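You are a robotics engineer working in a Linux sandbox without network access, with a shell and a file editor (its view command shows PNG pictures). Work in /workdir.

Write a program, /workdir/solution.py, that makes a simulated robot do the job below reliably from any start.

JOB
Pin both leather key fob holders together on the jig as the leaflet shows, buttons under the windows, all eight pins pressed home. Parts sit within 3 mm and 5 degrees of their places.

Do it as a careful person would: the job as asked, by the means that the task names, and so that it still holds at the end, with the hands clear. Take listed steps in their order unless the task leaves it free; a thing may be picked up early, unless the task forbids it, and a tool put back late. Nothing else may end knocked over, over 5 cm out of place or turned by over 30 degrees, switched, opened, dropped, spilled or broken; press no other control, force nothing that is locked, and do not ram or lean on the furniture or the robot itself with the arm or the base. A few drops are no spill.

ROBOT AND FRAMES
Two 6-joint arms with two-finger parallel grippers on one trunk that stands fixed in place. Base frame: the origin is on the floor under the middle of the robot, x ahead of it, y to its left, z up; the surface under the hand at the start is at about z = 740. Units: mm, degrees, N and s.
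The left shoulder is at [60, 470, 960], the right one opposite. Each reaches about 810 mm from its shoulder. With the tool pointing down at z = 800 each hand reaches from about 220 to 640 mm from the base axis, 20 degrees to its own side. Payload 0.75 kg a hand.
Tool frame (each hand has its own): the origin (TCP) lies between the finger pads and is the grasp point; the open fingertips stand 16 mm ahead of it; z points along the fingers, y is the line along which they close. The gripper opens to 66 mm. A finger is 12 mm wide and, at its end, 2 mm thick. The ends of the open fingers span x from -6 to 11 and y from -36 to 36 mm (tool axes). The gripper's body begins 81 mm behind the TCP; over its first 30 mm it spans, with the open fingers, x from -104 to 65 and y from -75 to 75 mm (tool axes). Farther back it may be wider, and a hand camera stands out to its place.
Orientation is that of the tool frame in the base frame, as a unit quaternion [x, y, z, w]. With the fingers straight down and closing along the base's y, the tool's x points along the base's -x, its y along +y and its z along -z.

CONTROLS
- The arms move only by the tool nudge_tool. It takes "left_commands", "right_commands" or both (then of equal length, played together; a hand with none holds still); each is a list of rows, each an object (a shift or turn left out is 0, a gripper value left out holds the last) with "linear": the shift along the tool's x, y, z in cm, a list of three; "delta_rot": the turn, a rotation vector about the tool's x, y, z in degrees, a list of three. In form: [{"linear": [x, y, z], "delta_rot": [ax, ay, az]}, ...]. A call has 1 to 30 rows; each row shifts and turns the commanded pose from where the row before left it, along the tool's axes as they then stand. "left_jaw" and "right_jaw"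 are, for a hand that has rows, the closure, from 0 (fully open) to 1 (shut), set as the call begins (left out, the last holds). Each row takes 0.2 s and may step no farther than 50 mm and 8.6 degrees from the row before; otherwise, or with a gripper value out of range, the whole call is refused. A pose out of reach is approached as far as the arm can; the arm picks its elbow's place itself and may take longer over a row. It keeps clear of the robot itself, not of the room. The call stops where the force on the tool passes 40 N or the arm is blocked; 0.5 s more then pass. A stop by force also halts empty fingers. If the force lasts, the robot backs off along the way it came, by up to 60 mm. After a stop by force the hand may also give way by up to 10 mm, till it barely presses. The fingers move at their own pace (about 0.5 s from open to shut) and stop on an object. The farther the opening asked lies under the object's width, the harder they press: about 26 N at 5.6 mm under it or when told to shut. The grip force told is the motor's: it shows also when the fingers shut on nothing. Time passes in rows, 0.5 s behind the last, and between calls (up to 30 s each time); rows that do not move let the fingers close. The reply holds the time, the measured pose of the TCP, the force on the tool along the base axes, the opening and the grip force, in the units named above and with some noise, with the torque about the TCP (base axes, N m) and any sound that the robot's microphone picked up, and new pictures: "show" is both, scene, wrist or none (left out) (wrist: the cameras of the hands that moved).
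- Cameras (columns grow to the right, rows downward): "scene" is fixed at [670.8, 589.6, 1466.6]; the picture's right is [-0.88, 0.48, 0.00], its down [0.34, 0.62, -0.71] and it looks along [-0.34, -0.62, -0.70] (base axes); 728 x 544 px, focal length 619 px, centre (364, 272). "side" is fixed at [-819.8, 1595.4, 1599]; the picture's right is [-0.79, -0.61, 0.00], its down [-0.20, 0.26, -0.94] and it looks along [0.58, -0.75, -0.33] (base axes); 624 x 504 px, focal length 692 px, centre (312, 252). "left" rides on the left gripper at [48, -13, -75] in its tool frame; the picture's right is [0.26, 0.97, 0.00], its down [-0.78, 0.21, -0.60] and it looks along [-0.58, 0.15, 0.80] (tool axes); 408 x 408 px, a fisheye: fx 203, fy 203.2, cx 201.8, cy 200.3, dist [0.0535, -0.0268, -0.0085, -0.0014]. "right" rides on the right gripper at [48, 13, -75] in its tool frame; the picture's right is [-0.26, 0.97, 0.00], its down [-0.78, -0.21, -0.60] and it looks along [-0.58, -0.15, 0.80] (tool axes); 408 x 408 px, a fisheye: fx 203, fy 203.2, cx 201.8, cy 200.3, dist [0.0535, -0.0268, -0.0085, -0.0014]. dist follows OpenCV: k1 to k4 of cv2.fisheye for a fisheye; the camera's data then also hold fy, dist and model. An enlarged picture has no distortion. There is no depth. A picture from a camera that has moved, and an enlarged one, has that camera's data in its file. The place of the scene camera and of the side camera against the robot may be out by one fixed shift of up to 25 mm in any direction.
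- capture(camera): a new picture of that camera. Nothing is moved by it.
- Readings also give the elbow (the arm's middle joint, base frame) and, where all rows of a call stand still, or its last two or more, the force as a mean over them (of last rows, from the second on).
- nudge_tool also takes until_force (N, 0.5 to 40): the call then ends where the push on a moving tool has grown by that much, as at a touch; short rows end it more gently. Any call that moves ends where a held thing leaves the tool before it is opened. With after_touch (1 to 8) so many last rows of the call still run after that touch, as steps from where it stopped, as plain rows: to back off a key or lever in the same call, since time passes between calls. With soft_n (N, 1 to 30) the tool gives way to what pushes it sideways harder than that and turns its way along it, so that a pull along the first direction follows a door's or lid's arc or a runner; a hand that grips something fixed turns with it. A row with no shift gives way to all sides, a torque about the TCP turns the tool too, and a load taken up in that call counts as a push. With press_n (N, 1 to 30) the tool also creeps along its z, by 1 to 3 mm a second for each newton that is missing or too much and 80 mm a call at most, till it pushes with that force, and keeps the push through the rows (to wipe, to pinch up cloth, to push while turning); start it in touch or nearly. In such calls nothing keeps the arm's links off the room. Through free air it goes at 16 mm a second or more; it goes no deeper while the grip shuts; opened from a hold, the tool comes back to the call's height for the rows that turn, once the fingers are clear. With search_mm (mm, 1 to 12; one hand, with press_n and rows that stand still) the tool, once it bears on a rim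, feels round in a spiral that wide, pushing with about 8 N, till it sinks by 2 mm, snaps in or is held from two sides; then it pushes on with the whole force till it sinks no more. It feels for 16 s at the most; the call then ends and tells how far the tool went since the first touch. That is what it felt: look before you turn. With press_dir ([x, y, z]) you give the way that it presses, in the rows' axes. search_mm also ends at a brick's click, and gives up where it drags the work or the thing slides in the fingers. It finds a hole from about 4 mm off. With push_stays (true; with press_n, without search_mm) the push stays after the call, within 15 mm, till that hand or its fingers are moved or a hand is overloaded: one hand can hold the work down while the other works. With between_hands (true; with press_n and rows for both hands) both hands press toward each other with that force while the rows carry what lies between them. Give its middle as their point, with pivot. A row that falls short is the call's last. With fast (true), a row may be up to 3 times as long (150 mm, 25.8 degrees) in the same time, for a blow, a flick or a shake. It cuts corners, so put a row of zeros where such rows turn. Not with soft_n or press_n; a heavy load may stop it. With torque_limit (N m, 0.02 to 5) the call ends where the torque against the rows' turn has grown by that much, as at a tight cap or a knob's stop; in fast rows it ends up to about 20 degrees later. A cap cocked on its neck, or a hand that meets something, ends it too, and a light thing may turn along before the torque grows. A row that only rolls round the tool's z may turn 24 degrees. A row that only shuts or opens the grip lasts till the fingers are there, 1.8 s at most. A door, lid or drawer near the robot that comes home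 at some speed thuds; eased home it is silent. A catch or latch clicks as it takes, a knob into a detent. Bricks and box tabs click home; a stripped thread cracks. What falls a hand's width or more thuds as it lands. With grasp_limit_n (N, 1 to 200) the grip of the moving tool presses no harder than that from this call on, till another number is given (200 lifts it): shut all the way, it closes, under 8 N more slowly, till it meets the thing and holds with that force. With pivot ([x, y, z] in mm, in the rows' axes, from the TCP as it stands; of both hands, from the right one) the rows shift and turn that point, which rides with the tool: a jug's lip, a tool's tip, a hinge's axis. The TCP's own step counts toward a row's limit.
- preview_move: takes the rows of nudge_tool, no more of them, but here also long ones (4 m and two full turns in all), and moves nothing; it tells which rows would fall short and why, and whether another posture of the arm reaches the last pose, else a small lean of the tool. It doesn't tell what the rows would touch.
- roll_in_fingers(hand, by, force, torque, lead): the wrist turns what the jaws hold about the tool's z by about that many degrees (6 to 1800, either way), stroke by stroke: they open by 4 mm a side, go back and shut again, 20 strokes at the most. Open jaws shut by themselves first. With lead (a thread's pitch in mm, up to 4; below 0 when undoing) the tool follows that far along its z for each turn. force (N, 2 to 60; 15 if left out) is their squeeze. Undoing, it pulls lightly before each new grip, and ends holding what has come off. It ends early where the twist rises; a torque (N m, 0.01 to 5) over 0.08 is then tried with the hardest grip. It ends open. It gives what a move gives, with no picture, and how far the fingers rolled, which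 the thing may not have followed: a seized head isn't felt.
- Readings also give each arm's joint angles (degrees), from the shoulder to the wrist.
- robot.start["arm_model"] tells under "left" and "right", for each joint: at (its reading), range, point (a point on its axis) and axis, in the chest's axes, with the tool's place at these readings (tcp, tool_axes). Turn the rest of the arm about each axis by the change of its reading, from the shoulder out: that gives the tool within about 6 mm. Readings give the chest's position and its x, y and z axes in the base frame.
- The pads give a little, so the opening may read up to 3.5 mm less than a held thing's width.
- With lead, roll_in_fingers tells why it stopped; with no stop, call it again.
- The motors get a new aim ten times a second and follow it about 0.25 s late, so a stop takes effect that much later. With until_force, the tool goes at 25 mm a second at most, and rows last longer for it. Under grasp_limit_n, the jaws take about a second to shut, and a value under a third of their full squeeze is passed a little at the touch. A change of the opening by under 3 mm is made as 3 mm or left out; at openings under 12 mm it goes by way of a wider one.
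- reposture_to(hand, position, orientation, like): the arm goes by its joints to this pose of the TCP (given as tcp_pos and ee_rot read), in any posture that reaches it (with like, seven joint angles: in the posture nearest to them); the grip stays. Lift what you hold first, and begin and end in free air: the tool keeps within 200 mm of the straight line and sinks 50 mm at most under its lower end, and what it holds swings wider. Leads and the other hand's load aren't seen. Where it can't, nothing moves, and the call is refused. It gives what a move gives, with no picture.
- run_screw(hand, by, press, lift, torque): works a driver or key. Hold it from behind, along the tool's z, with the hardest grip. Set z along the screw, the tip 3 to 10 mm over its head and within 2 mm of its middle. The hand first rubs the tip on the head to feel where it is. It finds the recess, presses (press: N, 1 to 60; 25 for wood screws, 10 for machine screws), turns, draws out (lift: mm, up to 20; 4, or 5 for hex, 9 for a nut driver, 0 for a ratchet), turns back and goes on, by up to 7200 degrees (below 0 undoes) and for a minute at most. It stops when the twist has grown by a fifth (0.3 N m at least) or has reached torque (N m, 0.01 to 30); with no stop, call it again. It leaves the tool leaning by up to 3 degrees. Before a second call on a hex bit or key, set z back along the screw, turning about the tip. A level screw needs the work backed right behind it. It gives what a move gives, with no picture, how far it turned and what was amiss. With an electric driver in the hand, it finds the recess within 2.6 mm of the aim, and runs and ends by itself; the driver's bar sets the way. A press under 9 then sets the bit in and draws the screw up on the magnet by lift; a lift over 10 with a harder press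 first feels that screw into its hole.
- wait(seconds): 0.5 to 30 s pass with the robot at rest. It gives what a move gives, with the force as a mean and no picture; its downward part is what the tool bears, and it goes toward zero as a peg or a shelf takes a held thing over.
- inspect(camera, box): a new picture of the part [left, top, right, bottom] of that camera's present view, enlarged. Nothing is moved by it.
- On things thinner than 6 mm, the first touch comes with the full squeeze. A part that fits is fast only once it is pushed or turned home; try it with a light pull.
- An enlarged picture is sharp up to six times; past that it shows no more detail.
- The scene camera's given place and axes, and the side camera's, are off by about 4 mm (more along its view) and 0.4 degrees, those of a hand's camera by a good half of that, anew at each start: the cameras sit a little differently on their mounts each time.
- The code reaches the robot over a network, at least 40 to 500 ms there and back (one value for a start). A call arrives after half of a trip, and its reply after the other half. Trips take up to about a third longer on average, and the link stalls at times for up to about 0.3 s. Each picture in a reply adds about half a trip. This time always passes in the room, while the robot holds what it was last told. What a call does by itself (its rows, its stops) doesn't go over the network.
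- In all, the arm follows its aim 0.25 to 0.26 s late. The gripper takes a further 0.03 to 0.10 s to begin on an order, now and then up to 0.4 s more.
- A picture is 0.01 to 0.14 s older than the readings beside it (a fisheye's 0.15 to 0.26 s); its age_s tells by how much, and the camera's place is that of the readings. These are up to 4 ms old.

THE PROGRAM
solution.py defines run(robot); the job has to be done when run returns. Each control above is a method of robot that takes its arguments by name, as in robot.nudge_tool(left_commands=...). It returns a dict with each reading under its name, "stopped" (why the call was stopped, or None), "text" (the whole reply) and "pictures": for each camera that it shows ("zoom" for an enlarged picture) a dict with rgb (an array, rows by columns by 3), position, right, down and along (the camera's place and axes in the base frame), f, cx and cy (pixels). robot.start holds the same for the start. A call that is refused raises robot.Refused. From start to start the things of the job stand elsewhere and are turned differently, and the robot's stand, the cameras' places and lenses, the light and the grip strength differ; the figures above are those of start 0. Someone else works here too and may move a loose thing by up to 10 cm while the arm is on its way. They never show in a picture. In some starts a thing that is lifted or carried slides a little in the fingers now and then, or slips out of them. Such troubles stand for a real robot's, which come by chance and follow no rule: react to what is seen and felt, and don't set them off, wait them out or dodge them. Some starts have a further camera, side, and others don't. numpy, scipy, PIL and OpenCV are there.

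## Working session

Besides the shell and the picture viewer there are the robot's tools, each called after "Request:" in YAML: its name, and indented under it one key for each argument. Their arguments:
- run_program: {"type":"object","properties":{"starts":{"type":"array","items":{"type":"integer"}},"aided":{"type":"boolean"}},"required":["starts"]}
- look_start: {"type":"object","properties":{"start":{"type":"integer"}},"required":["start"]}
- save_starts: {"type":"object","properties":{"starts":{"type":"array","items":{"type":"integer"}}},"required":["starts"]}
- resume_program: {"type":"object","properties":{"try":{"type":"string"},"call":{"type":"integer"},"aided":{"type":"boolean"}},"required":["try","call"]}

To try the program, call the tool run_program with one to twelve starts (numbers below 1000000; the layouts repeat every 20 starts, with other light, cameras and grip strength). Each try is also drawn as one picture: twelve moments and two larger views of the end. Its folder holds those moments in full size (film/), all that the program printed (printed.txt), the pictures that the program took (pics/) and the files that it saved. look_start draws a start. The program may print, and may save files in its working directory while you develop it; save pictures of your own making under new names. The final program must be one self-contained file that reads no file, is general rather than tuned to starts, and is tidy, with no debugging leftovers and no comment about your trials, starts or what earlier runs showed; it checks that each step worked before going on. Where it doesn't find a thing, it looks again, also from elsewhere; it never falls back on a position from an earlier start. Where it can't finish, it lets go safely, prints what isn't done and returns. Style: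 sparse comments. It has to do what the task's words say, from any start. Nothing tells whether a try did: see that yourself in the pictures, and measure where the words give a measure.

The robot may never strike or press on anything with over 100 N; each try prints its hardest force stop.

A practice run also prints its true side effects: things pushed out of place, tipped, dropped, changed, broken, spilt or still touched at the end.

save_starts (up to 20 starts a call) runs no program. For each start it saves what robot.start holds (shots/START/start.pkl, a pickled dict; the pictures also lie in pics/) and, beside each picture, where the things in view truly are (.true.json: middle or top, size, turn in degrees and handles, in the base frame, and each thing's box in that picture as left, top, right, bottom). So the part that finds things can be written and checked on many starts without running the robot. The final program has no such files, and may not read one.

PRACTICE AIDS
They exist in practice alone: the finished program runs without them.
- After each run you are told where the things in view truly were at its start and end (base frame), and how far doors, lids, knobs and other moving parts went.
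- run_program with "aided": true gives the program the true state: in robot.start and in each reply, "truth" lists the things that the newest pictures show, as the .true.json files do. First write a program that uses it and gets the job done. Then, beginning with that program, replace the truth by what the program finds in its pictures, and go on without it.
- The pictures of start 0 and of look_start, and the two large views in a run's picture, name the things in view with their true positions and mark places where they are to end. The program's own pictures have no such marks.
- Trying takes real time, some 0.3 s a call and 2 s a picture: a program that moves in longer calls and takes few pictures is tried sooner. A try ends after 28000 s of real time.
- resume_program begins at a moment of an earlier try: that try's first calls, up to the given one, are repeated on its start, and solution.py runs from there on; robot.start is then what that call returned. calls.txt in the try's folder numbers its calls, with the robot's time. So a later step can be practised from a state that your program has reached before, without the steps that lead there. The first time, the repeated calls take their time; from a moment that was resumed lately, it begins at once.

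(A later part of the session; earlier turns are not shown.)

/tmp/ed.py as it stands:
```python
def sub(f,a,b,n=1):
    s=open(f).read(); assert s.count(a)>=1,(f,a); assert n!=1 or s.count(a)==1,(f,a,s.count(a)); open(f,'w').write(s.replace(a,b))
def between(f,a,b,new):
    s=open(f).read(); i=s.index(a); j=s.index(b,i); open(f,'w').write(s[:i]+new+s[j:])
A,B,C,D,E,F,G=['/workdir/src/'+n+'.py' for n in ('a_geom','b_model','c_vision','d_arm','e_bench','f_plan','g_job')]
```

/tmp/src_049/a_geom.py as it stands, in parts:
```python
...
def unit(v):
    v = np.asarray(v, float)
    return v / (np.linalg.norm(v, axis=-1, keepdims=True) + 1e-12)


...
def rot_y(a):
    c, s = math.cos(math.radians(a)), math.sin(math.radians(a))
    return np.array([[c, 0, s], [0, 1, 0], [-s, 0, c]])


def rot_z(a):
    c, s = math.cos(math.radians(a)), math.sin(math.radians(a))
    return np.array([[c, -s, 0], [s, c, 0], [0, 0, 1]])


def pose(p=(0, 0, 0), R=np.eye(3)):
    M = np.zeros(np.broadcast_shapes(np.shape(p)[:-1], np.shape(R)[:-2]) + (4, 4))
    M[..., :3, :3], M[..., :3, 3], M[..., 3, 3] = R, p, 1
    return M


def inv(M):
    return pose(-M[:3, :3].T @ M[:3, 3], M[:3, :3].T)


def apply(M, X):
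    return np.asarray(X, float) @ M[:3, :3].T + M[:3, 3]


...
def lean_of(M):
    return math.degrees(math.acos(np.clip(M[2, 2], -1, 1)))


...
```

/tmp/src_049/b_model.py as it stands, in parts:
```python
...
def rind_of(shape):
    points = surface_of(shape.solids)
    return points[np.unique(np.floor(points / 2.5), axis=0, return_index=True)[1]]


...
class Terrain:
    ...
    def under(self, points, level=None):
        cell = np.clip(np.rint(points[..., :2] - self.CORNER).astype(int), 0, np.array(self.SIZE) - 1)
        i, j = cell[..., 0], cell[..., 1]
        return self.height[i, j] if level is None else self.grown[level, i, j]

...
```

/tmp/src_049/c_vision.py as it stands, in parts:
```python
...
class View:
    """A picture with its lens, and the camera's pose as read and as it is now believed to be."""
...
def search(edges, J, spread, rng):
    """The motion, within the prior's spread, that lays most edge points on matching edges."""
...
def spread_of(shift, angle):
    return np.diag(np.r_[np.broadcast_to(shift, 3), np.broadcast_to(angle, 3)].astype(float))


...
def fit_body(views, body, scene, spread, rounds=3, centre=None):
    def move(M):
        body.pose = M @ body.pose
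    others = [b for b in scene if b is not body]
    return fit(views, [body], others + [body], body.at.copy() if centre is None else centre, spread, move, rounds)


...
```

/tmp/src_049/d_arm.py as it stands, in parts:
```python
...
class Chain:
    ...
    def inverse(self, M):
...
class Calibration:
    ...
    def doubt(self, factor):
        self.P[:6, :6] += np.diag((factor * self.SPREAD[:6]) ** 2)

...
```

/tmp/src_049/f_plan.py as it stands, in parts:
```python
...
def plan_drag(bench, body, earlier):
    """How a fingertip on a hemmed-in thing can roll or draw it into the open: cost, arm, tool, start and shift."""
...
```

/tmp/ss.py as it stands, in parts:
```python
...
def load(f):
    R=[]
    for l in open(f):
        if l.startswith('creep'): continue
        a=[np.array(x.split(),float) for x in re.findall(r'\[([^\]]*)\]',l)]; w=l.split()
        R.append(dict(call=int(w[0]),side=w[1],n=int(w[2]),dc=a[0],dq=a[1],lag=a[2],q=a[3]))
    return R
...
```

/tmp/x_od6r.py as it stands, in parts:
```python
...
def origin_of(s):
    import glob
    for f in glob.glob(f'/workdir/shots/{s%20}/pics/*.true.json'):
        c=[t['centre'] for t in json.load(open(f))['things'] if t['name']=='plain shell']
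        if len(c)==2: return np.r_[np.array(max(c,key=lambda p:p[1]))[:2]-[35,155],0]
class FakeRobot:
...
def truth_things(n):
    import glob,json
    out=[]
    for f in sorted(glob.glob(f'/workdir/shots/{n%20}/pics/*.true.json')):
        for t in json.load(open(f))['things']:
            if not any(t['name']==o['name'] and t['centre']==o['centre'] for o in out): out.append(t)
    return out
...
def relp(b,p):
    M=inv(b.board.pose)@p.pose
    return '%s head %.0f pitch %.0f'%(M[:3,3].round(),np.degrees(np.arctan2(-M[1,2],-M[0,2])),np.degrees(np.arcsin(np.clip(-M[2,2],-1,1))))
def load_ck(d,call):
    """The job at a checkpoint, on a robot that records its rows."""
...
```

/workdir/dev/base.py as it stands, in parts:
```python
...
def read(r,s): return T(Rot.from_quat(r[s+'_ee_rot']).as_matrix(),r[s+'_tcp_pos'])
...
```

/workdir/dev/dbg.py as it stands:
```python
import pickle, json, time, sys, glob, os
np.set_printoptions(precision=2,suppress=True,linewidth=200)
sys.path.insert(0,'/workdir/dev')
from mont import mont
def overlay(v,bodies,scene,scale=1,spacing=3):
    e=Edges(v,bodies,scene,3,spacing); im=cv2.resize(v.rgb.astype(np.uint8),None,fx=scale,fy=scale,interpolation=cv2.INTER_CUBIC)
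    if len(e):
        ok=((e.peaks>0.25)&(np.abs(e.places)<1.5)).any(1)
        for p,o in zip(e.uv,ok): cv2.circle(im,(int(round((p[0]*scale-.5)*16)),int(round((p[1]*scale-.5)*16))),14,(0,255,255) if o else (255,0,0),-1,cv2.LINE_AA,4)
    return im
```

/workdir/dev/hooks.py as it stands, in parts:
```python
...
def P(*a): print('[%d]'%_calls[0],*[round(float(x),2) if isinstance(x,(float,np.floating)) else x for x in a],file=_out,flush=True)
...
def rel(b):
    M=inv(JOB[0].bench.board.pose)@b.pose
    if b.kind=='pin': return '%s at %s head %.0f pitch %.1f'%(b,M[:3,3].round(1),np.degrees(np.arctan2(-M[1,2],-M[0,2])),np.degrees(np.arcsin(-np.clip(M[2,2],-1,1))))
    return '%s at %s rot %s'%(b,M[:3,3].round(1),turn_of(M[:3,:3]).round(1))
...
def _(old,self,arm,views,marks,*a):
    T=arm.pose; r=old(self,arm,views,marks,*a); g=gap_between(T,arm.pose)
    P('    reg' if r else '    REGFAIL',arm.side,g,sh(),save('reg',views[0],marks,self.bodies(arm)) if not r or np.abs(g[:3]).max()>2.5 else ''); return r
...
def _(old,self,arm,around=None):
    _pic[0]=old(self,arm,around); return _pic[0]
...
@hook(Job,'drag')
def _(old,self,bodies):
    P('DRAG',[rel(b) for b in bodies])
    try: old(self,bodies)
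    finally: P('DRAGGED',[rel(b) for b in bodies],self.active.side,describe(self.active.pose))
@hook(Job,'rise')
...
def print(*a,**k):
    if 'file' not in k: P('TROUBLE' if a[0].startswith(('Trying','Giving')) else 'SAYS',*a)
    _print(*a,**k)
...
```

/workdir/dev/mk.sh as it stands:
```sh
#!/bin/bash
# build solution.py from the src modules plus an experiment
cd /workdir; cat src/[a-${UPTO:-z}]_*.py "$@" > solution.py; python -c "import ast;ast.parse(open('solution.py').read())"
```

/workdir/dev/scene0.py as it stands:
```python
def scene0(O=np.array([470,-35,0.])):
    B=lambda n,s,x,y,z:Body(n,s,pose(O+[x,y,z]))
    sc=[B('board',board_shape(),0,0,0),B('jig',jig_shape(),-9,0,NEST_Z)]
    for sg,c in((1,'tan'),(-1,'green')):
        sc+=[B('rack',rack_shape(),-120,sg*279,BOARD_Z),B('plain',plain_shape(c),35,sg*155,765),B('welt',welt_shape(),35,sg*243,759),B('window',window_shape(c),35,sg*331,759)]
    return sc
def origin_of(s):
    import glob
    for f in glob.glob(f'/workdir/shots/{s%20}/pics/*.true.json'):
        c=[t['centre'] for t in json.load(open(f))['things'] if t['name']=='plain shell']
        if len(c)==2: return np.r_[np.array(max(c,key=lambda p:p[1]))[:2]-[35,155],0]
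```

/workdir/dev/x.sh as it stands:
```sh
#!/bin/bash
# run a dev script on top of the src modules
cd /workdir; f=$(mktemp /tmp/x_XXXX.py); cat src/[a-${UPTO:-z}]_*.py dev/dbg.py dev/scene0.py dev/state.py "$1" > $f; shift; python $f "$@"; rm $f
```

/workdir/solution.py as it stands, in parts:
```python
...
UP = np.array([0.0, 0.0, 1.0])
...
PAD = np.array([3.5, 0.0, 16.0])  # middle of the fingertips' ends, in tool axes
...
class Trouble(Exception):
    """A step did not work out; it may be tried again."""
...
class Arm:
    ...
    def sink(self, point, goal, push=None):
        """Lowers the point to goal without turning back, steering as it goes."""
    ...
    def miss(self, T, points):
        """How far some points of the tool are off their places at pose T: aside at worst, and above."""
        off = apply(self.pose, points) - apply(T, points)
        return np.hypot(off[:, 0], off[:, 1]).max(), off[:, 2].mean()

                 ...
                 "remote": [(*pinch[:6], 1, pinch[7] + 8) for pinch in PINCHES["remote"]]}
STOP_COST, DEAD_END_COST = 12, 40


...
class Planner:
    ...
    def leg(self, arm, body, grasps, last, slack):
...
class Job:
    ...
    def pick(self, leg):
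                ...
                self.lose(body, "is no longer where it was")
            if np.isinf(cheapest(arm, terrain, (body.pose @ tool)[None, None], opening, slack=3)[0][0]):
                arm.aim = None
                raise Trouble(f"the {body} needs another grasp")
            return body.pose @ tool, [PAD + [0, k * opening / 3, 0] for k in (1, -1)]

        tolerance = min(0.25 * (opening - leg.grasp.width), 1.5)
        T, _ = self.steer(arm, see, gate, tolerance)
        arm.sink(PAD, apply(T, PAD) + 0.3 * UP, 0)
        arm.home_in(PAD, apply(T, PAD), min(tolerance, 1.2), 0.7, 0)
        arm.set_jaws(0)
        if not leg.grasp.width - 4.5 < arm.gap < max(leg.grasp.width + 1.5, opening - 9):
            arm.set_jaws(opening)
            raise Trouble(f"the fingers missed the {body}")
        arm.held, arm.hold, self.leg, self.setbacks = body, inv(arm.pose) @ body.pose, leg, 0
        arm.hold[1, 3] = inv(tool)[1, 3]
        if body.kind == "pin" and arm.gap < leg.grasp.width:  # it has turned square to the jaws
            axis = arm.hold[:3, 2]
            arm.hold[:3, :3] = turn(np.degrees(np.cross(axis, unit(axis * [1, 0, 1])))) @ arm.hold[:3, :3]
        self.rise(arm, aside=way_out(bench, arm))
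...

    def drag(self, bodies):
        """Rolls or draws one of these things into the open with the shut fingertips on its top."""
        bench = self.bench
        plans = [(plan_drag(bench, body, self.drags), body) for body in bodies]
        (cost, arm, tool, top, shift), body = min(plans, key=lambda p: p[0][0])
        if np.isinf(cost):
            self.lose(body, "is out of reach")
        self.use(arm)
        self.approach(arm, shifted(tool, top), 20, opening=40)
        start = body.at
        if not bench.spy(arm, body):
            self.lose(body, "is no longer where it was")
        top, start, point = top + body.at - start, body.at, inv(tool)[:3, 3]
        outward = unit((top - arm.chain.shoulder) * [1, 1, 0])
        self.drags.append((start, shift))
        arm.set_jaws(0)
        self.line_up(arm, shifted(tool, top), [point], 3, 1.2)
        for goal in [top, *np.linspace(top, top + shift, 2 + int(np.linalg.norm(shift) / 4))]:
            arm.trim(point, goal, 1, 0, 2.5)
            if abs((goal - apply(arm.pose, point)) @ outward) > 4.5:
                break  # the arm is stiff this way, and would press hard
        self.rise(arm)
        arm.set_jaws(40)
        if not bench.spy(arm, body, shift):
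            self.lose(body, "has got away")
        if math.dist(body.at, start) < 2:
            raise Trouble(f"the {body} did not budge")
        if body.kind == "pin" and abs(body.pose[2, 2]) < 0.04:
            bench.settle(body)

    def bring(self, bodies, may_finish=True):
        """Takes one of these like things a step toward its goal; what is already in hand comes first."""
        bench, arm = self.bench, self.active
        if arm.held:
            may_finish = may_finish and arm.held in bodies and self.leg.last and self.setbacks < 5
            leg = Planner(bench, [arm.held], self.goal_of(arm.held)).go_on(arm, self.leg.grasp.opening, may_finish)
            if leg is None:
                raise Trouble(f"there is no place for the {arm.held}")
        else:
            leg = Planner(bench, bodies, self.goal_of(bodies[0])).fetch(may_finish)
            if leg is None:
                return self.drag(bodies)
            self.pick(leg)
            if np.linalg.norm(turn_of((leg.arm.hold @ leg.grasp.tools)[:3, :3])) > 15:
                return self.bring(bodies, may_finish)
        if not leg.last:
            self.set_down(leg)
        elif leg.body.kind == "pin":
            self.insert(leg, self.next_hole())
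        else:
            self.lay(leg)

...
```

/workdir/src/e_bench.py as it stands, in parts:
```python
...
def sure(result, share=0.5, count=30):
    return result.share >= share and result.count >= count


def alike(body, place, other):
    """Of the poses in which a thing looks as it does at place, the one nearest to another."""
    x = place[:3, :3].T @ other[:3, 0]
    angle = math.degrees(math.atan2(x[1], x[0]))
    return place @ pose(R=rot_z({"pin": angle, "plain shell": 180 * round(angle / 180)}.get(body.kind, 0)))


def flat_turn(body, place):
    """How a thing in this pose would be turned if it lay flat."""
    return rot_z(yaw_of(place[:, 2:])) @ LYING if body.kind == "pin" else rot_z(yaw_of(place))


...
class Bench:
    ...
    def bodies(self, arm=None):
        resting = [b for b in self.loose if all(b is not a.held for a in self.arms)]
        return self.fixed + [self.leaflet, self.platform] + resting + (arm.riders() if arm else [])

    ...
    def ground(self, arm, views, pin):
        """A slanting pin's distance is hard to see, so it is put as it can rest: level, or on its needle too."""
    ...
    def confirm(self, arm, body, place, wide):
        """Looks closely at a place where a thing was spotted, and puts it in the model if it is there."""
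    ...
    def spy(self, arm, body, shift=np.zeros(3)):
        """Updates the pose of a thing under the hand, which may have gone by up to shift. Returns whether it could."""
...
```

```bash
cd /workdir; cat > /tmp/t30.py <<'X'
import glob,json,re,os,sys
from PIL import Image
def pic(f):
    d=json.load(open(f)); d['rgb']=np.array(Image.open(f[:-5]+'.png').convert('RGB')); return d
for d in sorted(glob.glob('runs/04[2-8]*')+glob.glob('runs/051*')+glob.glob('runs/03[67]*')):
    if not os.path.exists(d+'/dbg.txt'): continue
    n=int(d.split('start')[-1])
    calls=[int(l.split()[0]) for l in open(d+'/calls.txt') if re.search('capture|inspect',l)]
    fs=sorted([f for f in glob.glob(d+'/pics/*.json') if not os.path.basename(f).startswith('000') and 'true' not in f],key=lambda f:int(os.path.basename(f).split('_')[0]))
    if len(fs)!=len(calls): continue
    tr=[(np.array(t['centre'],float),t['yaw'],t['tilt']) for t in truth_things(n) if t['name']=='stitching pin']
    for l in open(d+'/dbg.txt'):
        m=re.search(r'truth stitching pin \[(.*)\] yaw (\S+) tilt (\S+)',l)
        if m: tr.append((np.array(m.group(1).split(),float),float(m.group(2)),float(m.group(3))))
        m=re.match(r'\[(\d+)\] PICK (\w+) brass pin at \[(.*?)\] head (\S+) pitch (\S+).* open (\S+)',l)
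        if not m or abs(float(m.group(5)))<1.5 or float(m.group(5))>70: continue
        c=int(m.group(1))
        if not os.path.exists('%s/ck%04d.pkl'%(d,c)): continue
        k=next(i for i,x in enumerate(calls) if x>c)
        if 'zoom' not in fs[k+1]: continue
        out=[]
        for g in (False,True):
            try: job=load_ck(d,c)
            except Exception as e: break
            b=job.bench; arm=b.arms[m.group(2)=='right']
            at=apply(b.board.pose,np.array(m.group(3).split(),float)); pin=min(b.pins,key=lambda p:math.dist(p.at,at))
            wide,zoom=pic(fs[k]),pic(fs[k+1])
            st=FakeRobot(n).start; nominal=inv(pose(st[arm.side+'_tcp_pos'],Rotation.from_quat(st[arm.side+'_ee_rot']).as_matrix()))@View(st['pictures'][arm.side]).read
            arm.q=arm.chain.inverse(View(wide).read@inv(nominal)); arm.gap=float(m.group(6))-0.3
            arm.note=lambda r:None; arm.calibration.doubt(3)
            b.robot.wait=lambda **k:None; b.robot.capture=lambda camera:{'pictures':{camera:wide}}; b.robot.inspect=lambda **k:{'pictures':{'zoom':zoom}}
            if not g: b.ground=lambda *a:None
            ok=b.spy(arm,pin)
            M=inv(b.board.pose)@pin.pose; O=np.array(origin_of(n))
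            best=min(tr[::-1],key=lambda t:round(math.dist(t[0]-O,apply(M,[0,0,-14]))/6))
            R=rot_z(best[1]+90)@rot_y(best[2]); head=best[0]-O+R[:,2]*14
            out.append('%s err %s pitch %.0f (true %.0f)'%(ok,(M[:3,3]-head).round(1),np.degrees(np.arcsin(-M[2,2])),best[2]-90))
        print(d[5:],c,' | '.join(out))
X
dev/x.sh /tmp/t30.py
```

```text
036_start10 429 True err [  2.7 -29.1   1.2] pitch -0 (true 0) | True err [  2.7 -29.1   1.2] pitch -0 (true 0)
036_start10 719 True err [-13.3 -74.3  -0.1] pitch 1 (true 0) | True err [-13.3 -74.3  -0.1] pitch 1 (true 0)
036_start10 775 True err [  8.9 -18.1   1.2] pitch 17 (true 15) | True err [ 10.  -18.3  -0.3] pitch 15 (true 15)
036_start10 1029 True err [ -11.8 -118.     0.8] pitch -3 (true 0) | True err [ -11.6 -117.5    0.1] pitch -0 (true 0)
036_start14 144 True err [-18.8 -20.1  -2.5] pitch 1 (true 0) | True err [-18.8 -20.1  -2.5] pitch 1 (true 0)
036_start14 902 True err [-15.2   7.    0.2] pitch 31 (true 33) | True err [-14.5   7.3  -0.6] pitch 30 (true 33)
036_start14 958 True err [-47.5   8.8   0.9] pitch -2 (true 0) | True err [-47.2   8.    0.1] pitch -1 (true 0)
036_start14 1006 True err [-14.9   7.3  -2.6] pitch 31 (true 33) | True err [-15.8   7.3  -0.7] pitch 28 (true 33)
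036_start14 1258 True err [27.7 74.  10.7] pitch -2 (true 33) | True err [28.7 74.3  9.8] pitch -0 (true 33)
036_start16 681 False err [-1.9  1.3 10.8] pitch 27 (true 27) | False err [-1.9  1.3 10.8] pitch 27 (true 27)
036_start16 727 True err [ 31.2 -17.4   9.4] pitch 1 (true 27) | True err [ 31.2 -17.4   9.4] pitch 1 (true 27)
036_start16 895 True err [-10.9   3.2  -0.5] pitch 24 (true 27) | True err [-10.6   3.6  -1. ] pitch 26 (true 27)
036_start16 934 True err [ 28.9 -18.2   9.8] pitch -1 (true 27) | True err [ 29.2 -18.    9.5] pitch -0 (true 27)
036_start6 802 True err [17.2 13.7  0.4] pitch -1 (true 0) | True err [16.8 13.7  0.1] pitch -1 (true 0)
036_start6 859 True err [  7.7 -21.8  -0.2] pitch 8 (true 0) | True err [  7.4 -22.2   0.1] pitch 0 (true 0)
036_start9 889 True err [13.9 15.1  1.2] pitch 18 (true 19) | True err [14.2 13.1 -0. ] pitch 20 (true 19)
036_start9 1193 True err [  37.8 -145.2    0.6] pitch 0 (true 0) | True err [  37.8 -145.2    0.6] pitch 0 (true 0)
037_start18 875 True err [-28.5   0.3   0.7] pitch -1 (true 0) | True err [-28.    0.4   0.1] pitch -1 (true 0)
037_start19 99 True err [24.  -1.4  1.3] pitch 8 (true 0) | True err [23.3 -0.6  0.1] pitch -0 (true 0)
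037_start19 633 True err [9.9 5.3 0.3] pitch 16 (true 16) | True err [10.1  4.9  0. ] pitch 16 (true 16)
037_start19 911 True err [0.2 0.8 0.3] pitch -1 (true 0) | True err [0.2 0.8 0.3] pitch -1 (true 0)
037_start19 954 True err [-28.6  -0.   -0. ] pitch -2 (true 0) | True err [-28.7   0.    0.1] pitch -0 (true 0)
037_start20 1008 True err [-14.9  21.9  -0.8] pitch 15 (true 16) | True err [-15.2  21.9   0. ] pitch 16 (true 16)
037_start20 1016 True err [-16.2  21.4   0.8] pitch 16 (true 16) | True err [-16.5  22.   -0. ] pitch 14 (true 16)
037_start20 1259 True err [-0.4  0.9 -2. ] pitch 3 (true 0) | True err [-0.5 -0.1  0.1] pitch 0 (true 0)
037_start23 486 True err [  2.4 -26.2  -0.7] pitch 0 (true 0) | True err [  2.4 -26.2  -0.7] pitch 0 (true 0)
037_start23 715 True err [15.5 18.9 -1.1] pitch 17 (true 15) | True err [15.5 20.1 -0.2] pitch 15 (true 15)
037_start23 900 True err [-0.7 -0.3  0.9] pitch -2 (true 0) | True err [-0.6 -1.   0.1] pitch -0 (true 0)
037_start33 61 True err [-30.4  -3.5   2. ] pitch -1 (true 0) | True err [-30.4  -3.5   2. ] pitch -1 (true 0)
037_start33 68 True err [-29.7  -3.5   2. ] pitch -2 (true 0) | True err [-28.1  -3.    0.1] pitch -0 (true 0)
037_start33 74 True err [-29.6  -3.5   1.8] pitch -2 (true 0) | True err [-28.1  -3.1   0.1] pitch -0 (true 0)
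037_start35 723 True err [-0.8  1.4  1.9] pitch -2 (true 0) | True err [ 0.3 -0.4  0.1] pitch -0 (true 0)
037_start35 824 True err [-22.2  16.7   0.2] pitch -1 (true 0) | True err [-22.2  16.7   0.2] pitch -1 (true 0)
037_start35 890 True err [ -7.7 -27.5   0.3] pitch 2 (true 0) | True err [ -7.7 -27.3   0.1] pitch 0 (true 0)
037_start8 432 True err [ 8.9 16.2  0.4] pitch 18 (true 18) | True err [ 9. 16. -0.] pitch 26 (true 18)
037_start8 600 True err [ 13.1 -25.6   1.1] pitch -2 (true 0) | True err [ 12.6 -24.9   0.1] pitch -0 (true 0)
042_start17 69 True err [15.1 13.   0. ] pitch -0 (true 0) | True err [15.1 13.   0. ] pitch -0 (true 0)
042_start17 517 True err [-0.  -0.2  0.4] pitch -0 (true 0) | True err [-0.  -0.2  0.4] pitch -0 (true 0)
042_start27 85 True err [20.2  5.8  1.4] pitch 10 (true 0) | True err [20.9  5.3  0.1] pitch 0 (true 0)
042_start27 716 True err [28.6 -5.2  1.4] pitch -2 (true 0) | True err [27.2 -4.4  0.1] pitch -1 (true 0)
042_start31 579 True err [10.8 14.4  1.4] pitch 15 (true 19) | True err [11.4 12.8  0.2] pitch 28 (true 19)
042_start31 831 False err [ 13.3 -25.7   1.4] pitch 15 (true 0) | False err [ 13.3 -25.7   1.4] pitch 15 (true 0)
042_start31 949 True err [15.7 18.4 -0.6] pitch 28 (true 18) | True err [15.8 18.5 -0.4] pitch 18 (true 18)
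042_start31 988 True err [13.9 24.8  0.9] pitch -2 (true 0) | True err [13.6 24.1  0.1] pitch -0 (true 0)
042_start31 1040 True err [  2.2 -11.4   1.8] pitch 20 (true 18) | True err [  3.7 -11.3  -0.5] pitch 16 (true 18)
042_start33 550 True err [-0.9  0.2  0.9] pitch -2 (true 0) | True err [-0.2  0.1  0.1] pitch -0 (true 0)
042_start33 598 False err [ 6.9 -4.4  5.4] pitch 13 (true 15) | False err [ 6.9 -4.4  5.4] pitch 13 (true 15)
042_start42 856 True err [ -5.  -27.6  -0.9] pitch 15 (true 0) | True err [ -5.  -27.6   0.1] pitch -0 (true 0)
042_start42 894 True err [  0.1 -28.3   0.6] pitch -2 (true 0) | True err [  0.2 -28.    0.1] pitch -0 (true 0)
042_start44 505 True err [ 0.2 -0.8  0.8] pitch -0 (true 0) | True err [ 0.2 -0.8  0.8] pitch -0 (true 0)
042_start44 828 True err [-25.5  14.2   1.6] pitch -3 (true 0) | True err [-24.4  13.8   0.2] pitch 0 (true 0)
042_start46 470 True err [-13.2  24.6   0.1] pitch -1 (true 0) | True err [-13.2  24.6   0.1] pitch -1 (true 0)
042_start46 626 True err [29.6 -4.3  1.2] pitch -1 (true 0) | True err [28.1 -4.4  0.1] pitch -0 (true 0)
042_start46 633 True err [29.  -4.5  1.4] pitch -2 (true 0) | True err [27.9 -4.3  0.1] pitch -0 (true 0)
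042_start46 679 True err [-10.6 -30.1   1.2] pitch -2 (true 0) | True err [-10.  -29.1   0.1] pitch -0 (true 0)
042_start49 468 True err [12.5 11.8  0.6] pitch 19 (true 19) | True err [12.5 11.3  0.3] pitch 28 (true 19)
042_start5 57 True err [ 18.6 -20.8   0.1] pitch 1 (true 0) | True err [ 18.6 -20.8   0.1] pitch -0 (true 0)
042_start5 555 True err [-25.4  14.3   1.2] pitch -2 (true 0) | True err [-24.6  14.    0.1] pitch -0 (true 0)
042_start5 824 True err [-15.8  20.6  -0.8] pitch 17 (true 18) | True err [-15.7  20.5  -0.5] pitch 16 (true 18)
042_start5 916 True err [ 13.  -18.9   3.1] pitch 22 (true 18) | True err [ 15.2 -19.4  -0.5] pitch 16 (true 18)
042_start5 951 True err [  0.3 -28.4   0.8] pitch -1 (true 0) | True err [  0.4 -27.9   0.2] pitch 0 (true 0)
042_start50 638 True err [ 15.5 -18.7   3.1] pitch 19 (true 15) | True err [ 17.7 -19.1  -0.3] pitch 14 (true 15)
042_start50 799 True err [-14.8 -12.7   1.4] pitch 7 (true 0) | True err [-15.1 -13.2   0.1] pitch 0 (true 0)
042_start50 814 True err [-15.  -13.   -2.1] pitch 4 (true 0) | True err [-15.6 -13.1   0.1] pitch -0 (true 0)
042_start50 843 True err [-28.1   1.1   0.4] pitch -1 (true 0) | True err [-27.9   1.1   0.1] pitch -1 (true 0)
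042_start54 737 True err [-12.8   4.4  -0.4] pitch 33 (true 32) | True err [-11.1   3.5  -0.8] pitch 30 (true 32)
042_start54 776 True err [-0.8 -1.   1.2] pitch -2 (true 0) | True err [-0.2 -1.5  0.2] pitch -1 (true 0)
042_start54 940 True err [-0.2 -1.3  0.1] pitch 1 (true 0) | True err [-0.2 -1.3  0.1] pitch 1 (true 0)
042_start54 998 True err [-20.5 -19.5  -0.6] pitch 3 (true 0) | True err [-20.8 -19.2   0.1] pitch 0 (true 0)
042_start56 634 True err [-24.2 -15.5   0.1] pitch 1 (true 0) | True err [-24.2 -15.5   0.1] pitch 0 (true 0)
042_start56 775 True err [-4.2  0.3  0.8] pitch 23 (true 15) | True err [-3.1  1.  -0.2] pitch 15 (true 15)
042_start56 813 True err [-0.6 -1.   1.2] pitch -3 (true 0) | True err [ 0.2 -1.2  0.1] pitch -0 (true 0)
042_start56 861 True err [-2.6 27.3 -0.1] pitch -0 (true 0) | True err [-2.6 27.3 -0.1] pitch -0 (true 0)
051_start100 726 True err [-15.7  21.1   0.8] pitch 18 (true 16) | True err [-16.   21.4  -0.1] pitch 14 (true 16)
051_start100 734 True err [-16.   22.    1.4] pitch 17 (true 16) | True err [-14.8  22.8  -1.1] pitch 0 (true 16)
051_start100 747 True err [-14.3  22.6  -2. ] pitch 15 (true 16) | True err [-14.6  22.4  -1.1] pitch 0 (true 16)
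051_start100 912 True err [-0.5  1.3 -0.1] pitch 9 (true 0) | True err [-0.5  1.2  0.2] pitch 2 (true 0)
051_start100 976 True err [-15.8  22.9  -1.9] pitch 21 (true 15) | True err [-16.4  23.1   0. ] pitch 20 (true 15)
051_start100 985 True err [-15.   21.6  -1.8] pitch 19 (true 15) | True err [-15.7  21.3   0.1] pitch 22 (true 15)
051_start60 555 True err [ 0.3 -0.5 -0.1] pitch 9 (true 0) | True err [ 0.2 -0.1  0.1] pitch 0 (true 0)
051_start60 726 True err [-15.3  21.1   0.1] pitch 31 (true 16) | True err [-15.6  21.4  -0.1] pitch 14 (true 16)
051_start60 734 True err [-15.6  21.2  -0.1] pitch 32 (true 16) | True err [-15.6  21.3   0. ] pitch 16 (true 16)
051_start60 755 True err [-13.   21.4  -4.9] pitch 29 (true 16) | True err [-15.4  21.6  -0.1] pitch 14 (true 16)
051_start60 761 True err [ 0.4  0.7 -1.9] pitch 5 (true 0) | True err [0.2 0.6 0.1] pitch 0 (true 0)
051_start60 769 True err [-12.3  22.8  -6.2] pitch 29 (true 16) | True err [-15.3  22.   -0.2] pitch 12 (true 16)
051_start60 917 True err [ 0.2  0.3 -2.2] pitch 3 (true 0) | True err [0.4 1.2 0.1] pitch 0 (true 0)
051_start60 1098 True err [-17.4  21.6   0. ] pitch 16 (true 10) | True err [-17.5  21.8   0.2] pitch 10 (true 10)
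051_start80 678 True err [-15.7  21.3   0.3] pitch 18 (true 16) | True err [-15.8  21.4   0. ] pitch 16 (true 16)
051_start80 687 True err [-15.7  20.9   1.2] pitch 17 (true 16) | True err [-16.1  21.6  -0.1] pitch 15 (true 16)
```

```bash
cd /workdir; python - <<'X'
exec(open('/tmp/ed.py').read())
between(E,'    def ground(self','    def confirm(self','''    def ground(self, arm, views, pin):
        """A slanting pin's distance is hard to see: its head is put on the floor, its needle no higher than need be."""
        seen, eye = pin.pose, views[-1].pose[:3, 3]
        pitch = lean_of(seen) - 90
        if pin.kind != "pin" or not -6 < pitch < 65 or abs(pitch) < 1:
            return
        terrain, rind, ray = self.terrain(pin), rind_of(pin.shape), unit(pin.at - eye)
        floor = terrain.under(pin.at)
        for angle in range(max(round(pitch), 0) + 1):
            R = flat_turn(pin, seen) @ rot_y(angle)
            pin.pose = pose(eye + ray * (floor - (rind @ R[2]).min() - eye[2]) / ray[2], R)
            needle = apply(pin.pose, rind[rind[:, 2] < -8])
            if (terrain.under(needle) < needle[:, 2] + 0.3).all():
                break
        result = fit_body(views, pin, self.bodies(arm), spread_of([1.5, 1.5, 0.2], [1, 1, 4]), 4)
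        pin.pose = alike(pin, pin.pose, seen) if sure(result, 0.5, 25) else seen

''')
X
grep -n "def lean_of" -A4 src/a_geom.py; sed -i 's/out.append(.%s err %s pitch %.0f (true %.0f).%(ok,(M\[:3,3\]-head).round(1),/out.append("%s dz %.1f pitch %.0f (true %.0f)"%(ok,(M[:3,3]-head)[2],/' /tmp/t30.py; dev/x.sh /tmp/t30.py | grep -v "(true 0) | True dz 0.1 pitch -\?[01] (true 0)"
```

```text
77:def lean_of(M):
78-    return math.degrees(math.acos(np.clip(M[2, 2], -1, 1)))
79-
80-
81-def frame_along(z):
036_start10 429 True dz 1.2 pitch -0 (true 0) | True dz 1.2 pitch -0 (true 0)
036_start10 719 True dz -0.1 pitch 1 (true 0) | True dz -0.1 pitch 1 (true 0)
036_start10 775 True dz 1.2 pitch 17 (true 15) | True dz -0.4 pitch 13 (true 15)
036_start14 144 True dz -2.5 pitch 1 (true 0) | True dz -2.5 pitch 1 (true 0)
036_start14 902 True dz 0.2 pitch 31 (true 33) | True dz -0.6 pitch 30 (true 33)
036_start14 1006 True dz -2.6 pitch 31 (true 33) | True dz -0.7 pitch 27 (true 33)
036_start14 1258 True dz 10.7 pitch -2 (true 33) | True dz 9.8 pitch -0 (true 33)
036_start16 681 False dz 10.8 pitch 27 (true 27) | False dz 10.8 pitch 27 (true 27)
036_start16 727 True dz 9.4 pitch 1 (true 27) | True dz 9.5 pitch -0 (true 27)
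036_start16 895 True dz -0.5 pitch 24 (true 27) | True dz -1.0 pitch 24 (true 27)
036_start16 934 True dz 9.8 pitch -1 (true 27) | True dz 9.5 pitch -0 (true 27)
036_start9 889 True dz 1.2 pitch 18 (true 19) | True dz -0.0 pitch 19 (true 19)
036_start9 1193 True dz 0.6 pitch 0 (true 0) | True dz 0.6 pitch 0 (true 0)
037_start19 633 True dz 0.3 pitch 16 (true 16) | True dz 0.0 pitch 16 (true 16)
037_start20 1008 True dz -0.8 pitch 15 (true 16) | True dz -0.0 pitch 15 (true 16)
037_start20 1016 True dz 0.8 pitch 16 (true 16) | True dz -0.1 pitch 13 (true 16)
037_start23 486 True dz -0.7 pitch 0 (true 0) | True dz -0.7 pitch 0 (true 0)
037_start23 715 True dz -1.1 pitch 17 (true 15) | True dz -0.2 pitch 14 (true 15)
037_start8 432 True dz 0.4 pitch 18 (true 18) | True dz -0.3 pitch 19 (true 18)
042_start17 69 True dz 0.0 pitch -0 (true 0) | True dz 0.0 pitch -0 (true 0)
042_start17 517 True dz 0.4 pitch -0 (true 0) | True dz 0.4 pitch -0 (true 0)
042_start31 579 True dz 1.4 pitch 15 (true 19) | True dz -0.2 pitch 17 (true 19)
042_start31 831 False dz 1.4 pitch 15 (true 0) | False dz 1.4 pitch 15 (true 0)
042_start31 949 True dz -0.6 pitch 28 (true 18) | True dz -0.4 pitch 17 (true 18)
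042_start31 1040 True dz 1.8 pitch 20 (true 18) | True dz -0.5 pitch 16 (true 18)
042_start33 598 False dz 5.4 pitch 13 (true 15) | False dz 5.4 pitch 13 (true 15)
042_start44 505 True dz 0.8 pitch -0 (true 0) | True dz 0.8 pitch -0 (true 0)
042_start44 828 True dz 1.6 pitch -3 (true 0) | True dz 0.2 pitch 0 (true 0)
042_start49 468 True dz 0.6 pitch 19 (true 19) | True dz -0.0 pitch 20 (true 19)
042_start5 824 True dz -0.8 pitch 17 (true 18) | True dz -0.5 pitch 16 (true 18)
042_start5 916 True dz 3.1 pitch 22 (true 18) | True dz -0.5 pitch 16 (true 18)
042_start5 951 True dz 0.8 pitch -1 (true 0) | True dz 0.2 pitch 0 (true 0)
042_start50 638 True dz 3.1 pitch 19 (true 15) | True dz -0.4 pitch 14 (true 15)
042_start54 737 True dz -0.4 pitch 33 (true 32) | True dz -0.8 pitch 30 (true 32)
042_start54 776 True dz 1.2 pitch -2 (true 0) | True dz 0.2 pitch -1 (true 0)
042_start56 775 True dz 0.8 pitch 23 (true 15) | True dz -0.2 pitch 14 (true 15)
042_start56 861 True dz -0.1 pitch -0 (true 0) | True dz -0.1 pitch -0 (true 0)
051_start100 726 True dz 0.8 pitch 18 (true 16) | True dz -0.1 pitch 13 (true 16)
051_start100 734 True dz 1.4 pitch 17 (true 16) | True dz -0.1 pitch 13 (true 16)
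051_start100 747 True dz -2.0 pitch 15 (true 16) | True dz -0.1 pitch 13 (true 16)
051_start100 912 True dz -0.1 pitch 9 (true 0) | True dz 0.2 pitch 2 (true 0)
051_start100 976 True dz -1.9 pitch 21 (true 15) | True dz 0.0 pitch 20 (true 15)
051_start100 985 True dz -1.8 pitch 19 (true 15) | True dz -0.0 pitch 19 (true 15)
051_start60 726 True dz 0.1 pitch 31 (true 16) | True dz -0.1 pitch 13 (true 16)
051_start60 734 True dz -0.1 pitch 32 (true 16) | True dz -0.0 pitch 15 (true 16)
051_start60 755 True dz -4.9 pitch 29 (true 16) | True dz -0.1 pitch 13 (true 16)
051_start60 769 True dz -6.2 pitch 29 (true 16) | True dz -0.2 pitch 12 (true 16)
051_start60 1098 True dz 0.0 pitch 16 (true 10) | True dz 0.2 pitch 10 (true 10)
051_start80 678 True dz 0.3 pitch 18 (true 16) | True dz -0.0 pitch 15 (true 16)
051_start80 687 True dz 1.2 pitch 17 (true 16) | True dz -0.1 pitch 14 (true 16)
```

```bash
cd /workdir; python - <<'X'
exec(open('/tmp/ed.py').read())
sub(E,'''        if pin.kind != "pin" or not -6 < pitch < 65 or abs(pitch) < 1:''','''        if pin.kind != "pin" or not -6 < pitch < 65:''')
sub(E,'floor = terrain.under(pin.at)\n','floor = terrain.under(pin.at, 1)\n')
sub(E,'''"""A slanting pin's distance is hard to see: its head is put on the floor, its needle no higher than need be."""''','''"""A pin's distance is hard to see: its head is put on the floor, its needle no higher than need be."""''')
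X
dev/x.sh /tmp/t30.py | grep -v "| True dz -\?0.[0-4] pitch -\?[01] (true 0)" | cut -d'|' -f2 | tr '\n' ';'; echo
cat > /tmp/t31.py <<'X'
import glob,re,os
for d in sorted(glob.glob('runs/04[2-6]*')+glob.glob('runs/051*')+glob.glob('runs/03[67]*')):
    if not os.path.exists(d+'/dbg.txt'): continue
    for l in open(d+'/dbg.txt'):
        m=re.match(r'\[(\d+)\] PICK (\w+) brass pin at \[(.*?)\] head (\S+) pitch (\S+).* cost (\S+)',l)
        if not m or float(m.group(6))<30: continue
        try: job=load_ck(d,int(m.group(1)))
        except Exception as e: continue
        b=job.bench; at=apply(b.board.pose,np.array(m.group(3).split(),float))
        pins=[p for p in b.pins if p not in job.pinned.values() and math.dist(p.at,at)<60]
        for p in pins:
            c,arm,tool,top,shift=plan_drag(b,p,getattr(job,'drags',[]))
            print(d[5:],m.group(1),'leg',m.group(6),relp(b,p),'drag %.1f'%c,arm.side,shift.round())
X
dev/x.sh /tmp/t31.py
```

```text
 True dz -0.4 pitch 13 (true 15); True dz -0.6 pitch 30 (true 33); True dz -0.7 pitch 27 (true 33); True dz 9.8 pitch -0 (true 33); False dz 10.8 pitch 27 (true 27); True dz 9.5 pitch -0 (true 27); True dz -1.0 pitch 24 (true 27); True dz 9.5 pitch -0 (true 27); True dz -0.0 pitch 19 (true 19); True dz 0.0 pitch 16 (true 16); True dz -0.0 pitch 15 (true 16); True dz -0.1 pitch 13 (true 16); True dz -0.2 pitch 14 (true 15); True dz -0.3 pitch 19 (true 18); True dz -0.2 pitch 17 (true 19); False dz 1.4 pitch 15 (true 0); True dz -0.4 pitch 17 (true 18); True dz -0.5 pitch 16 (true 18); False dz 5.4 pitch 13 (true 15); True dz -0.0 pitch 20 (true 19); True dz -0.5 pitch 16 (true 18); True dz -0.5 pitch 16 (true 18); True dz -0.4 pitch 14 (true 15); True dz -0.8 pitch 30 (true 32); True dz -0.2 pitch 14 (true 15); True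 dz -0.1 pitch 13 (true 16); True dz -0.1 pitch 13 (true 16); True dz -0.1 pitch 13 (true 16); True dz 0.2 pitch 2 (true 0); True dz 0.0 pitch 20 (true 15); True dz -0.0 pitch 19 (true 15); True dz -0.1 pitch 13 (true 16); True dz -0.0 pitch 15 (true 16); True dz -0.1 pitch 13 (true 16); True dz -0.2 pitch 12 (true 16); True dz 0.2 pitch 10 (true 10); True dz -0.0 pitch 15 (true 16); True dz -0.1 pitch 14 (true 16);
036_start10 1084 leg 31.44 [ 122. -172.  753.] head -101 pitch -0 drag 11.9 right [11. -2.  0.]
037_start17 83 leg 35.78 [-83. -28. 758.] head -86 pitch -0 drag 5.9 right [-11.  -1.   0.]
037_start17 101 leg 38.51 [-83. -29. 758.] head -86 pitch -0 drag 6.0 right [-11.  -1.   0.]
037_start20 76 leg 35.52 [ 62.  49. 758.] head -52 pitch -0 drag 13.5 left [ 9.  7. -0.]
037_start33 61 leg 31.26 [ 60. -64. 759.] head 7 pitch 9 drag 35.4 right [  1. -11.  -0.]
037_start33 68 leg 35.35 [ 58. -64. 760.] head 7 pitch -2 drag 36.9 right [  1. -11.  -0.]
037_start33 74 leg 37.52 [ 59. -64. 760.] head 7 pitch -2 drag 37.0 right [  1. -11.  -0.]
042_start33 73 leg 34.63 [ 61. -63. 758.] head 7 pitch -1 drag 51.1 right [  1. -11.  -0.]
042_start44 787 leg 32.66 [ -97. -248.  758.] head -105 pitch -0 drag 6.5 right [11. -3.  0.]
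051_start100 747 leg 30.69 [-178.  296.  746.] head -52 pitch 15 drag 5.8 left [-9. -7.  0.]
051_start100 844 leg 43.69 [-177.   11.  746.] head 88 pitch 0 drag 2.6 right [-11.   0.   0.]
051_start100 844 leg 43.69 [-177.   61.  746.] head -72 pitch -0 drag 51.4 left [-10.  -3.   0.]
051_start100 877 leg 46.32 [-177.   11.  746.] head 90 pitch 1 drag 4.3 right [-11.   0.   0.]
051_start100 877 leg 46.32 [-177.   61.  746.] head -72 pitch -0 drag 51.4 left [-10.  -3.   0.]
051_start100 912 leg 39.29 [-175.   -1.  747.] head 73 pitch 10 drag 4.7 right [-10.   3.   0.]
051_start100 943 leg 40.14 [-177.   61.  746.] head -72 pitch -0 drag 4.4 left [-10.  -3.   0.]
051_start100 985 leg 33.76 [-177.   70.  746.] head -55 pitch 20 drag 5.9 left [-9. -6.  0.]
051_start60 761 leg 39.64 [-177.   12.  747.] head 80 pitch 12 drag 5.3 right [-11.   2.   0.]
051_start60 761 leg 39.64 [-177.   60.  746.] head -72 pitch -0 drag 51.7 left [-10.  -3.   0.]
051_start60 769 leg 41.51 [-177.  296.  742.] head -57 pitch 30 drag 57.2 left [-9. -6.  0.]
051_start80 94 leg 33.99 [ 63.  48. 758.] head -52 pitch -1 drag 17.3 left [ 9.  7. -0.]
051_start80 764 leg 34.72 [ 81.  63. 758.] head -58 pitch -1 drag 21.5 left [ 9.  6. -0.]
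051_start80 843 leg 42.76 [-177.   11.  746.] head 89 pitch 0 drag 2.6 right [-11.   0.   0.]
051_start80 843 leg 42.76 [-177.   60.  746.] head -72 pitch 0 drag 51.4 left [-10.  -3.   0.]
051_start80 876 leg 42.02 [-177.   11.  746.] head 90 pitch 0 drag 2.7 right [-11.  -0.   0.]
051_start80 876 leg 42.02 [-177.   60.  746.] head -72 pitch 0 drag 5.1 left [-10.  -3.   0.]
051_start80 1002 leg 41.04 [-177.   60.  746.] head -72 pitch 0 drag 4.4 left [-10.  -3.   0.]
051_start80 1031 leg 41.21 [-177.   61.  746.] head -76 pitch -0 drag 4.2 left [-11.  -3.   0.]
```

```bash
cd /workdir; python - <<'X'
exec(open('/tmp/ed.py').read())
sub(F,'STOP_COST, DEAD_END_COST = 12, 40\n','STOP_COST, AWKWARD_COST, DEAD_END_COST = 12, 36, 40\n')
sub(G,'''    def drag(self, bodies):
        """Rolls or draws one of these things into the open with the shut fingertips on its top."""
        bench = self.bench
        plans = [(plan_drag(bench, body, self.drags), body) for body in bodies]
        (cost, arm, tool, top, shift), body = min(plans, key=lambda p: p[0][0])
        if np.isinf(cost):
''','''    def drag(self, body, cost, arm, tool, top, shift):
        """Rolls or draws a thing into the open with the shut fingertips on its top."""
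        bench = self.bench
        if np.isinf(cost):
''')
sub(G,'''            if leg is None:
                return self.drag(bodies)
''','''            if leg is None or (leg.body.kind == "pin" and leg.cost > AWKWARD_COST):
                body, *plan = min(((body, *plan_drag(bench, body, self.drags)) for body in bodies), key=lambda p: p[1])
                if leg is None or plan[0] < 20:
                    return self.drag(body, *plan)
''')
sub(G,'''        arm.sink(PAD, apply(T, PAD) + 0.3 * UP, 0)
''','''        arm.sink(PAD, apply(T, PAD) + 0.3 * UP, 0)
        if arm.miss(T, [PAD])[1] > 6:
            raise Trouble(f"the fingers were held up over the {body}")
''')
sub('/workdir/dev/hooks.py','''def _(old,self,bodies):
    P('DRAG',[rel(b) for b in bodies])
    try: old(self,bodies)
''','''def _(old,self,body,*a):
    bodies=[body]; P('DRAG',[rel(b) for b in bodies],a[0])
    try: old(self,body,*a)
''')
X
dev/mk.sh; python dev/lint.py 2>&1 | tail; awk 'length>120' solution.py; diff <(cat /tmp/src_049/*.py) solution.py; dev/mk.sh dev/hooks.py
```

```text
Traceback (most recent call last):
  File "/workdir/dev/lint.py", line 2, in <module>
    src=open(sys.argv[1]).read(); tree=ast.parse(src)
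             ~~~~~~~~^^^
IndexError: list index out of range
1267a1268,1284
>     def ground(self, arm, views, pin):
>         """A pin's distance is hard to see: its head is put on the floor, its needle no higher than need be."""
>         seen, eye = pin.pose, views[-1].pose[:3, 3]
>         pitch = lean_of(seen) - 90
>         if pin.kind != "pin" or not -6 < pitch < 65:
>             return
>         terrain, rind, ray = self.terrain(pin), rind_of(pin.shape), unit(pin.at - eye)
>         floor = terrain.under(pin.at, 1)
>         for angle in range(max(round(pitch), 0) + 1):
>             R = flat_turn(pin, seen) @ rot_y(angle)
>             pin.pose = pose(eye + ray * (floor - (rind @ R[2]).min() - eye[2]) / ray[2], R)
>             needle = apply(pin.pose, rind[rind[:, 2] < -8])
>             if (terrain.under(needle) < needle[:, 2] + 0.3).all():
>                 break
>         result = fit_body(views, pin, self.bodies(arm), spread_of([1.5, 1.5, 0.2], [1, 1, 4]), 4)
>         pin.pose = alike(pin, pin.pose, seen) if sure(result, 0.5, 25) else seen
> 
1280a1298
>         self.ground(arm, [view], body)
1296a1315,1316
>         if found:
>             self.ground(arm, views, body)
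1352c1372
< STOP_COST, DEAD_END_COST = 12, 40
---
> STOP_COST, AWKWARD_COST, DEAD_END_COST = 12, 36, 40
1825a1846,1847
>         if arm.miss(T, [PAD])[1] > 6:
>             raise Trouble(f"the fingers were held up over the {body}")
1876,1877c1898,1899
<     def drag(self, bodies):
<         """Rolls or draws one of these things into the open with the shut fingertips on its top."""
---
>     def drag(self, body, cost, arm, tool, top, shift):
>         """Rolls or draws a thing into the open with the shut fingertips on its top."""
1879,1880d1900
<         plans = [(plan_drag(bench, body, self.drags), body) for body in bodies]
<         (cost, arm, tool, top, shift), body = min(plans, key=lambda p: p[0][0])
1916,1917c1936,1939
<             if leg is None:
<                 return self.drag(bodies)
---
>             if leg is None or (leg.body.kind == "pin" and leg.cost > AWKWARD_COST):
>                 body, *plan = min(((body, *plan_drag(bench, body, self.drags)) for body in bodies), key=lambda p: p[1])
>                 if leg is None or plan[0] < 20:
>                     return self.drag(body, *plan)
```

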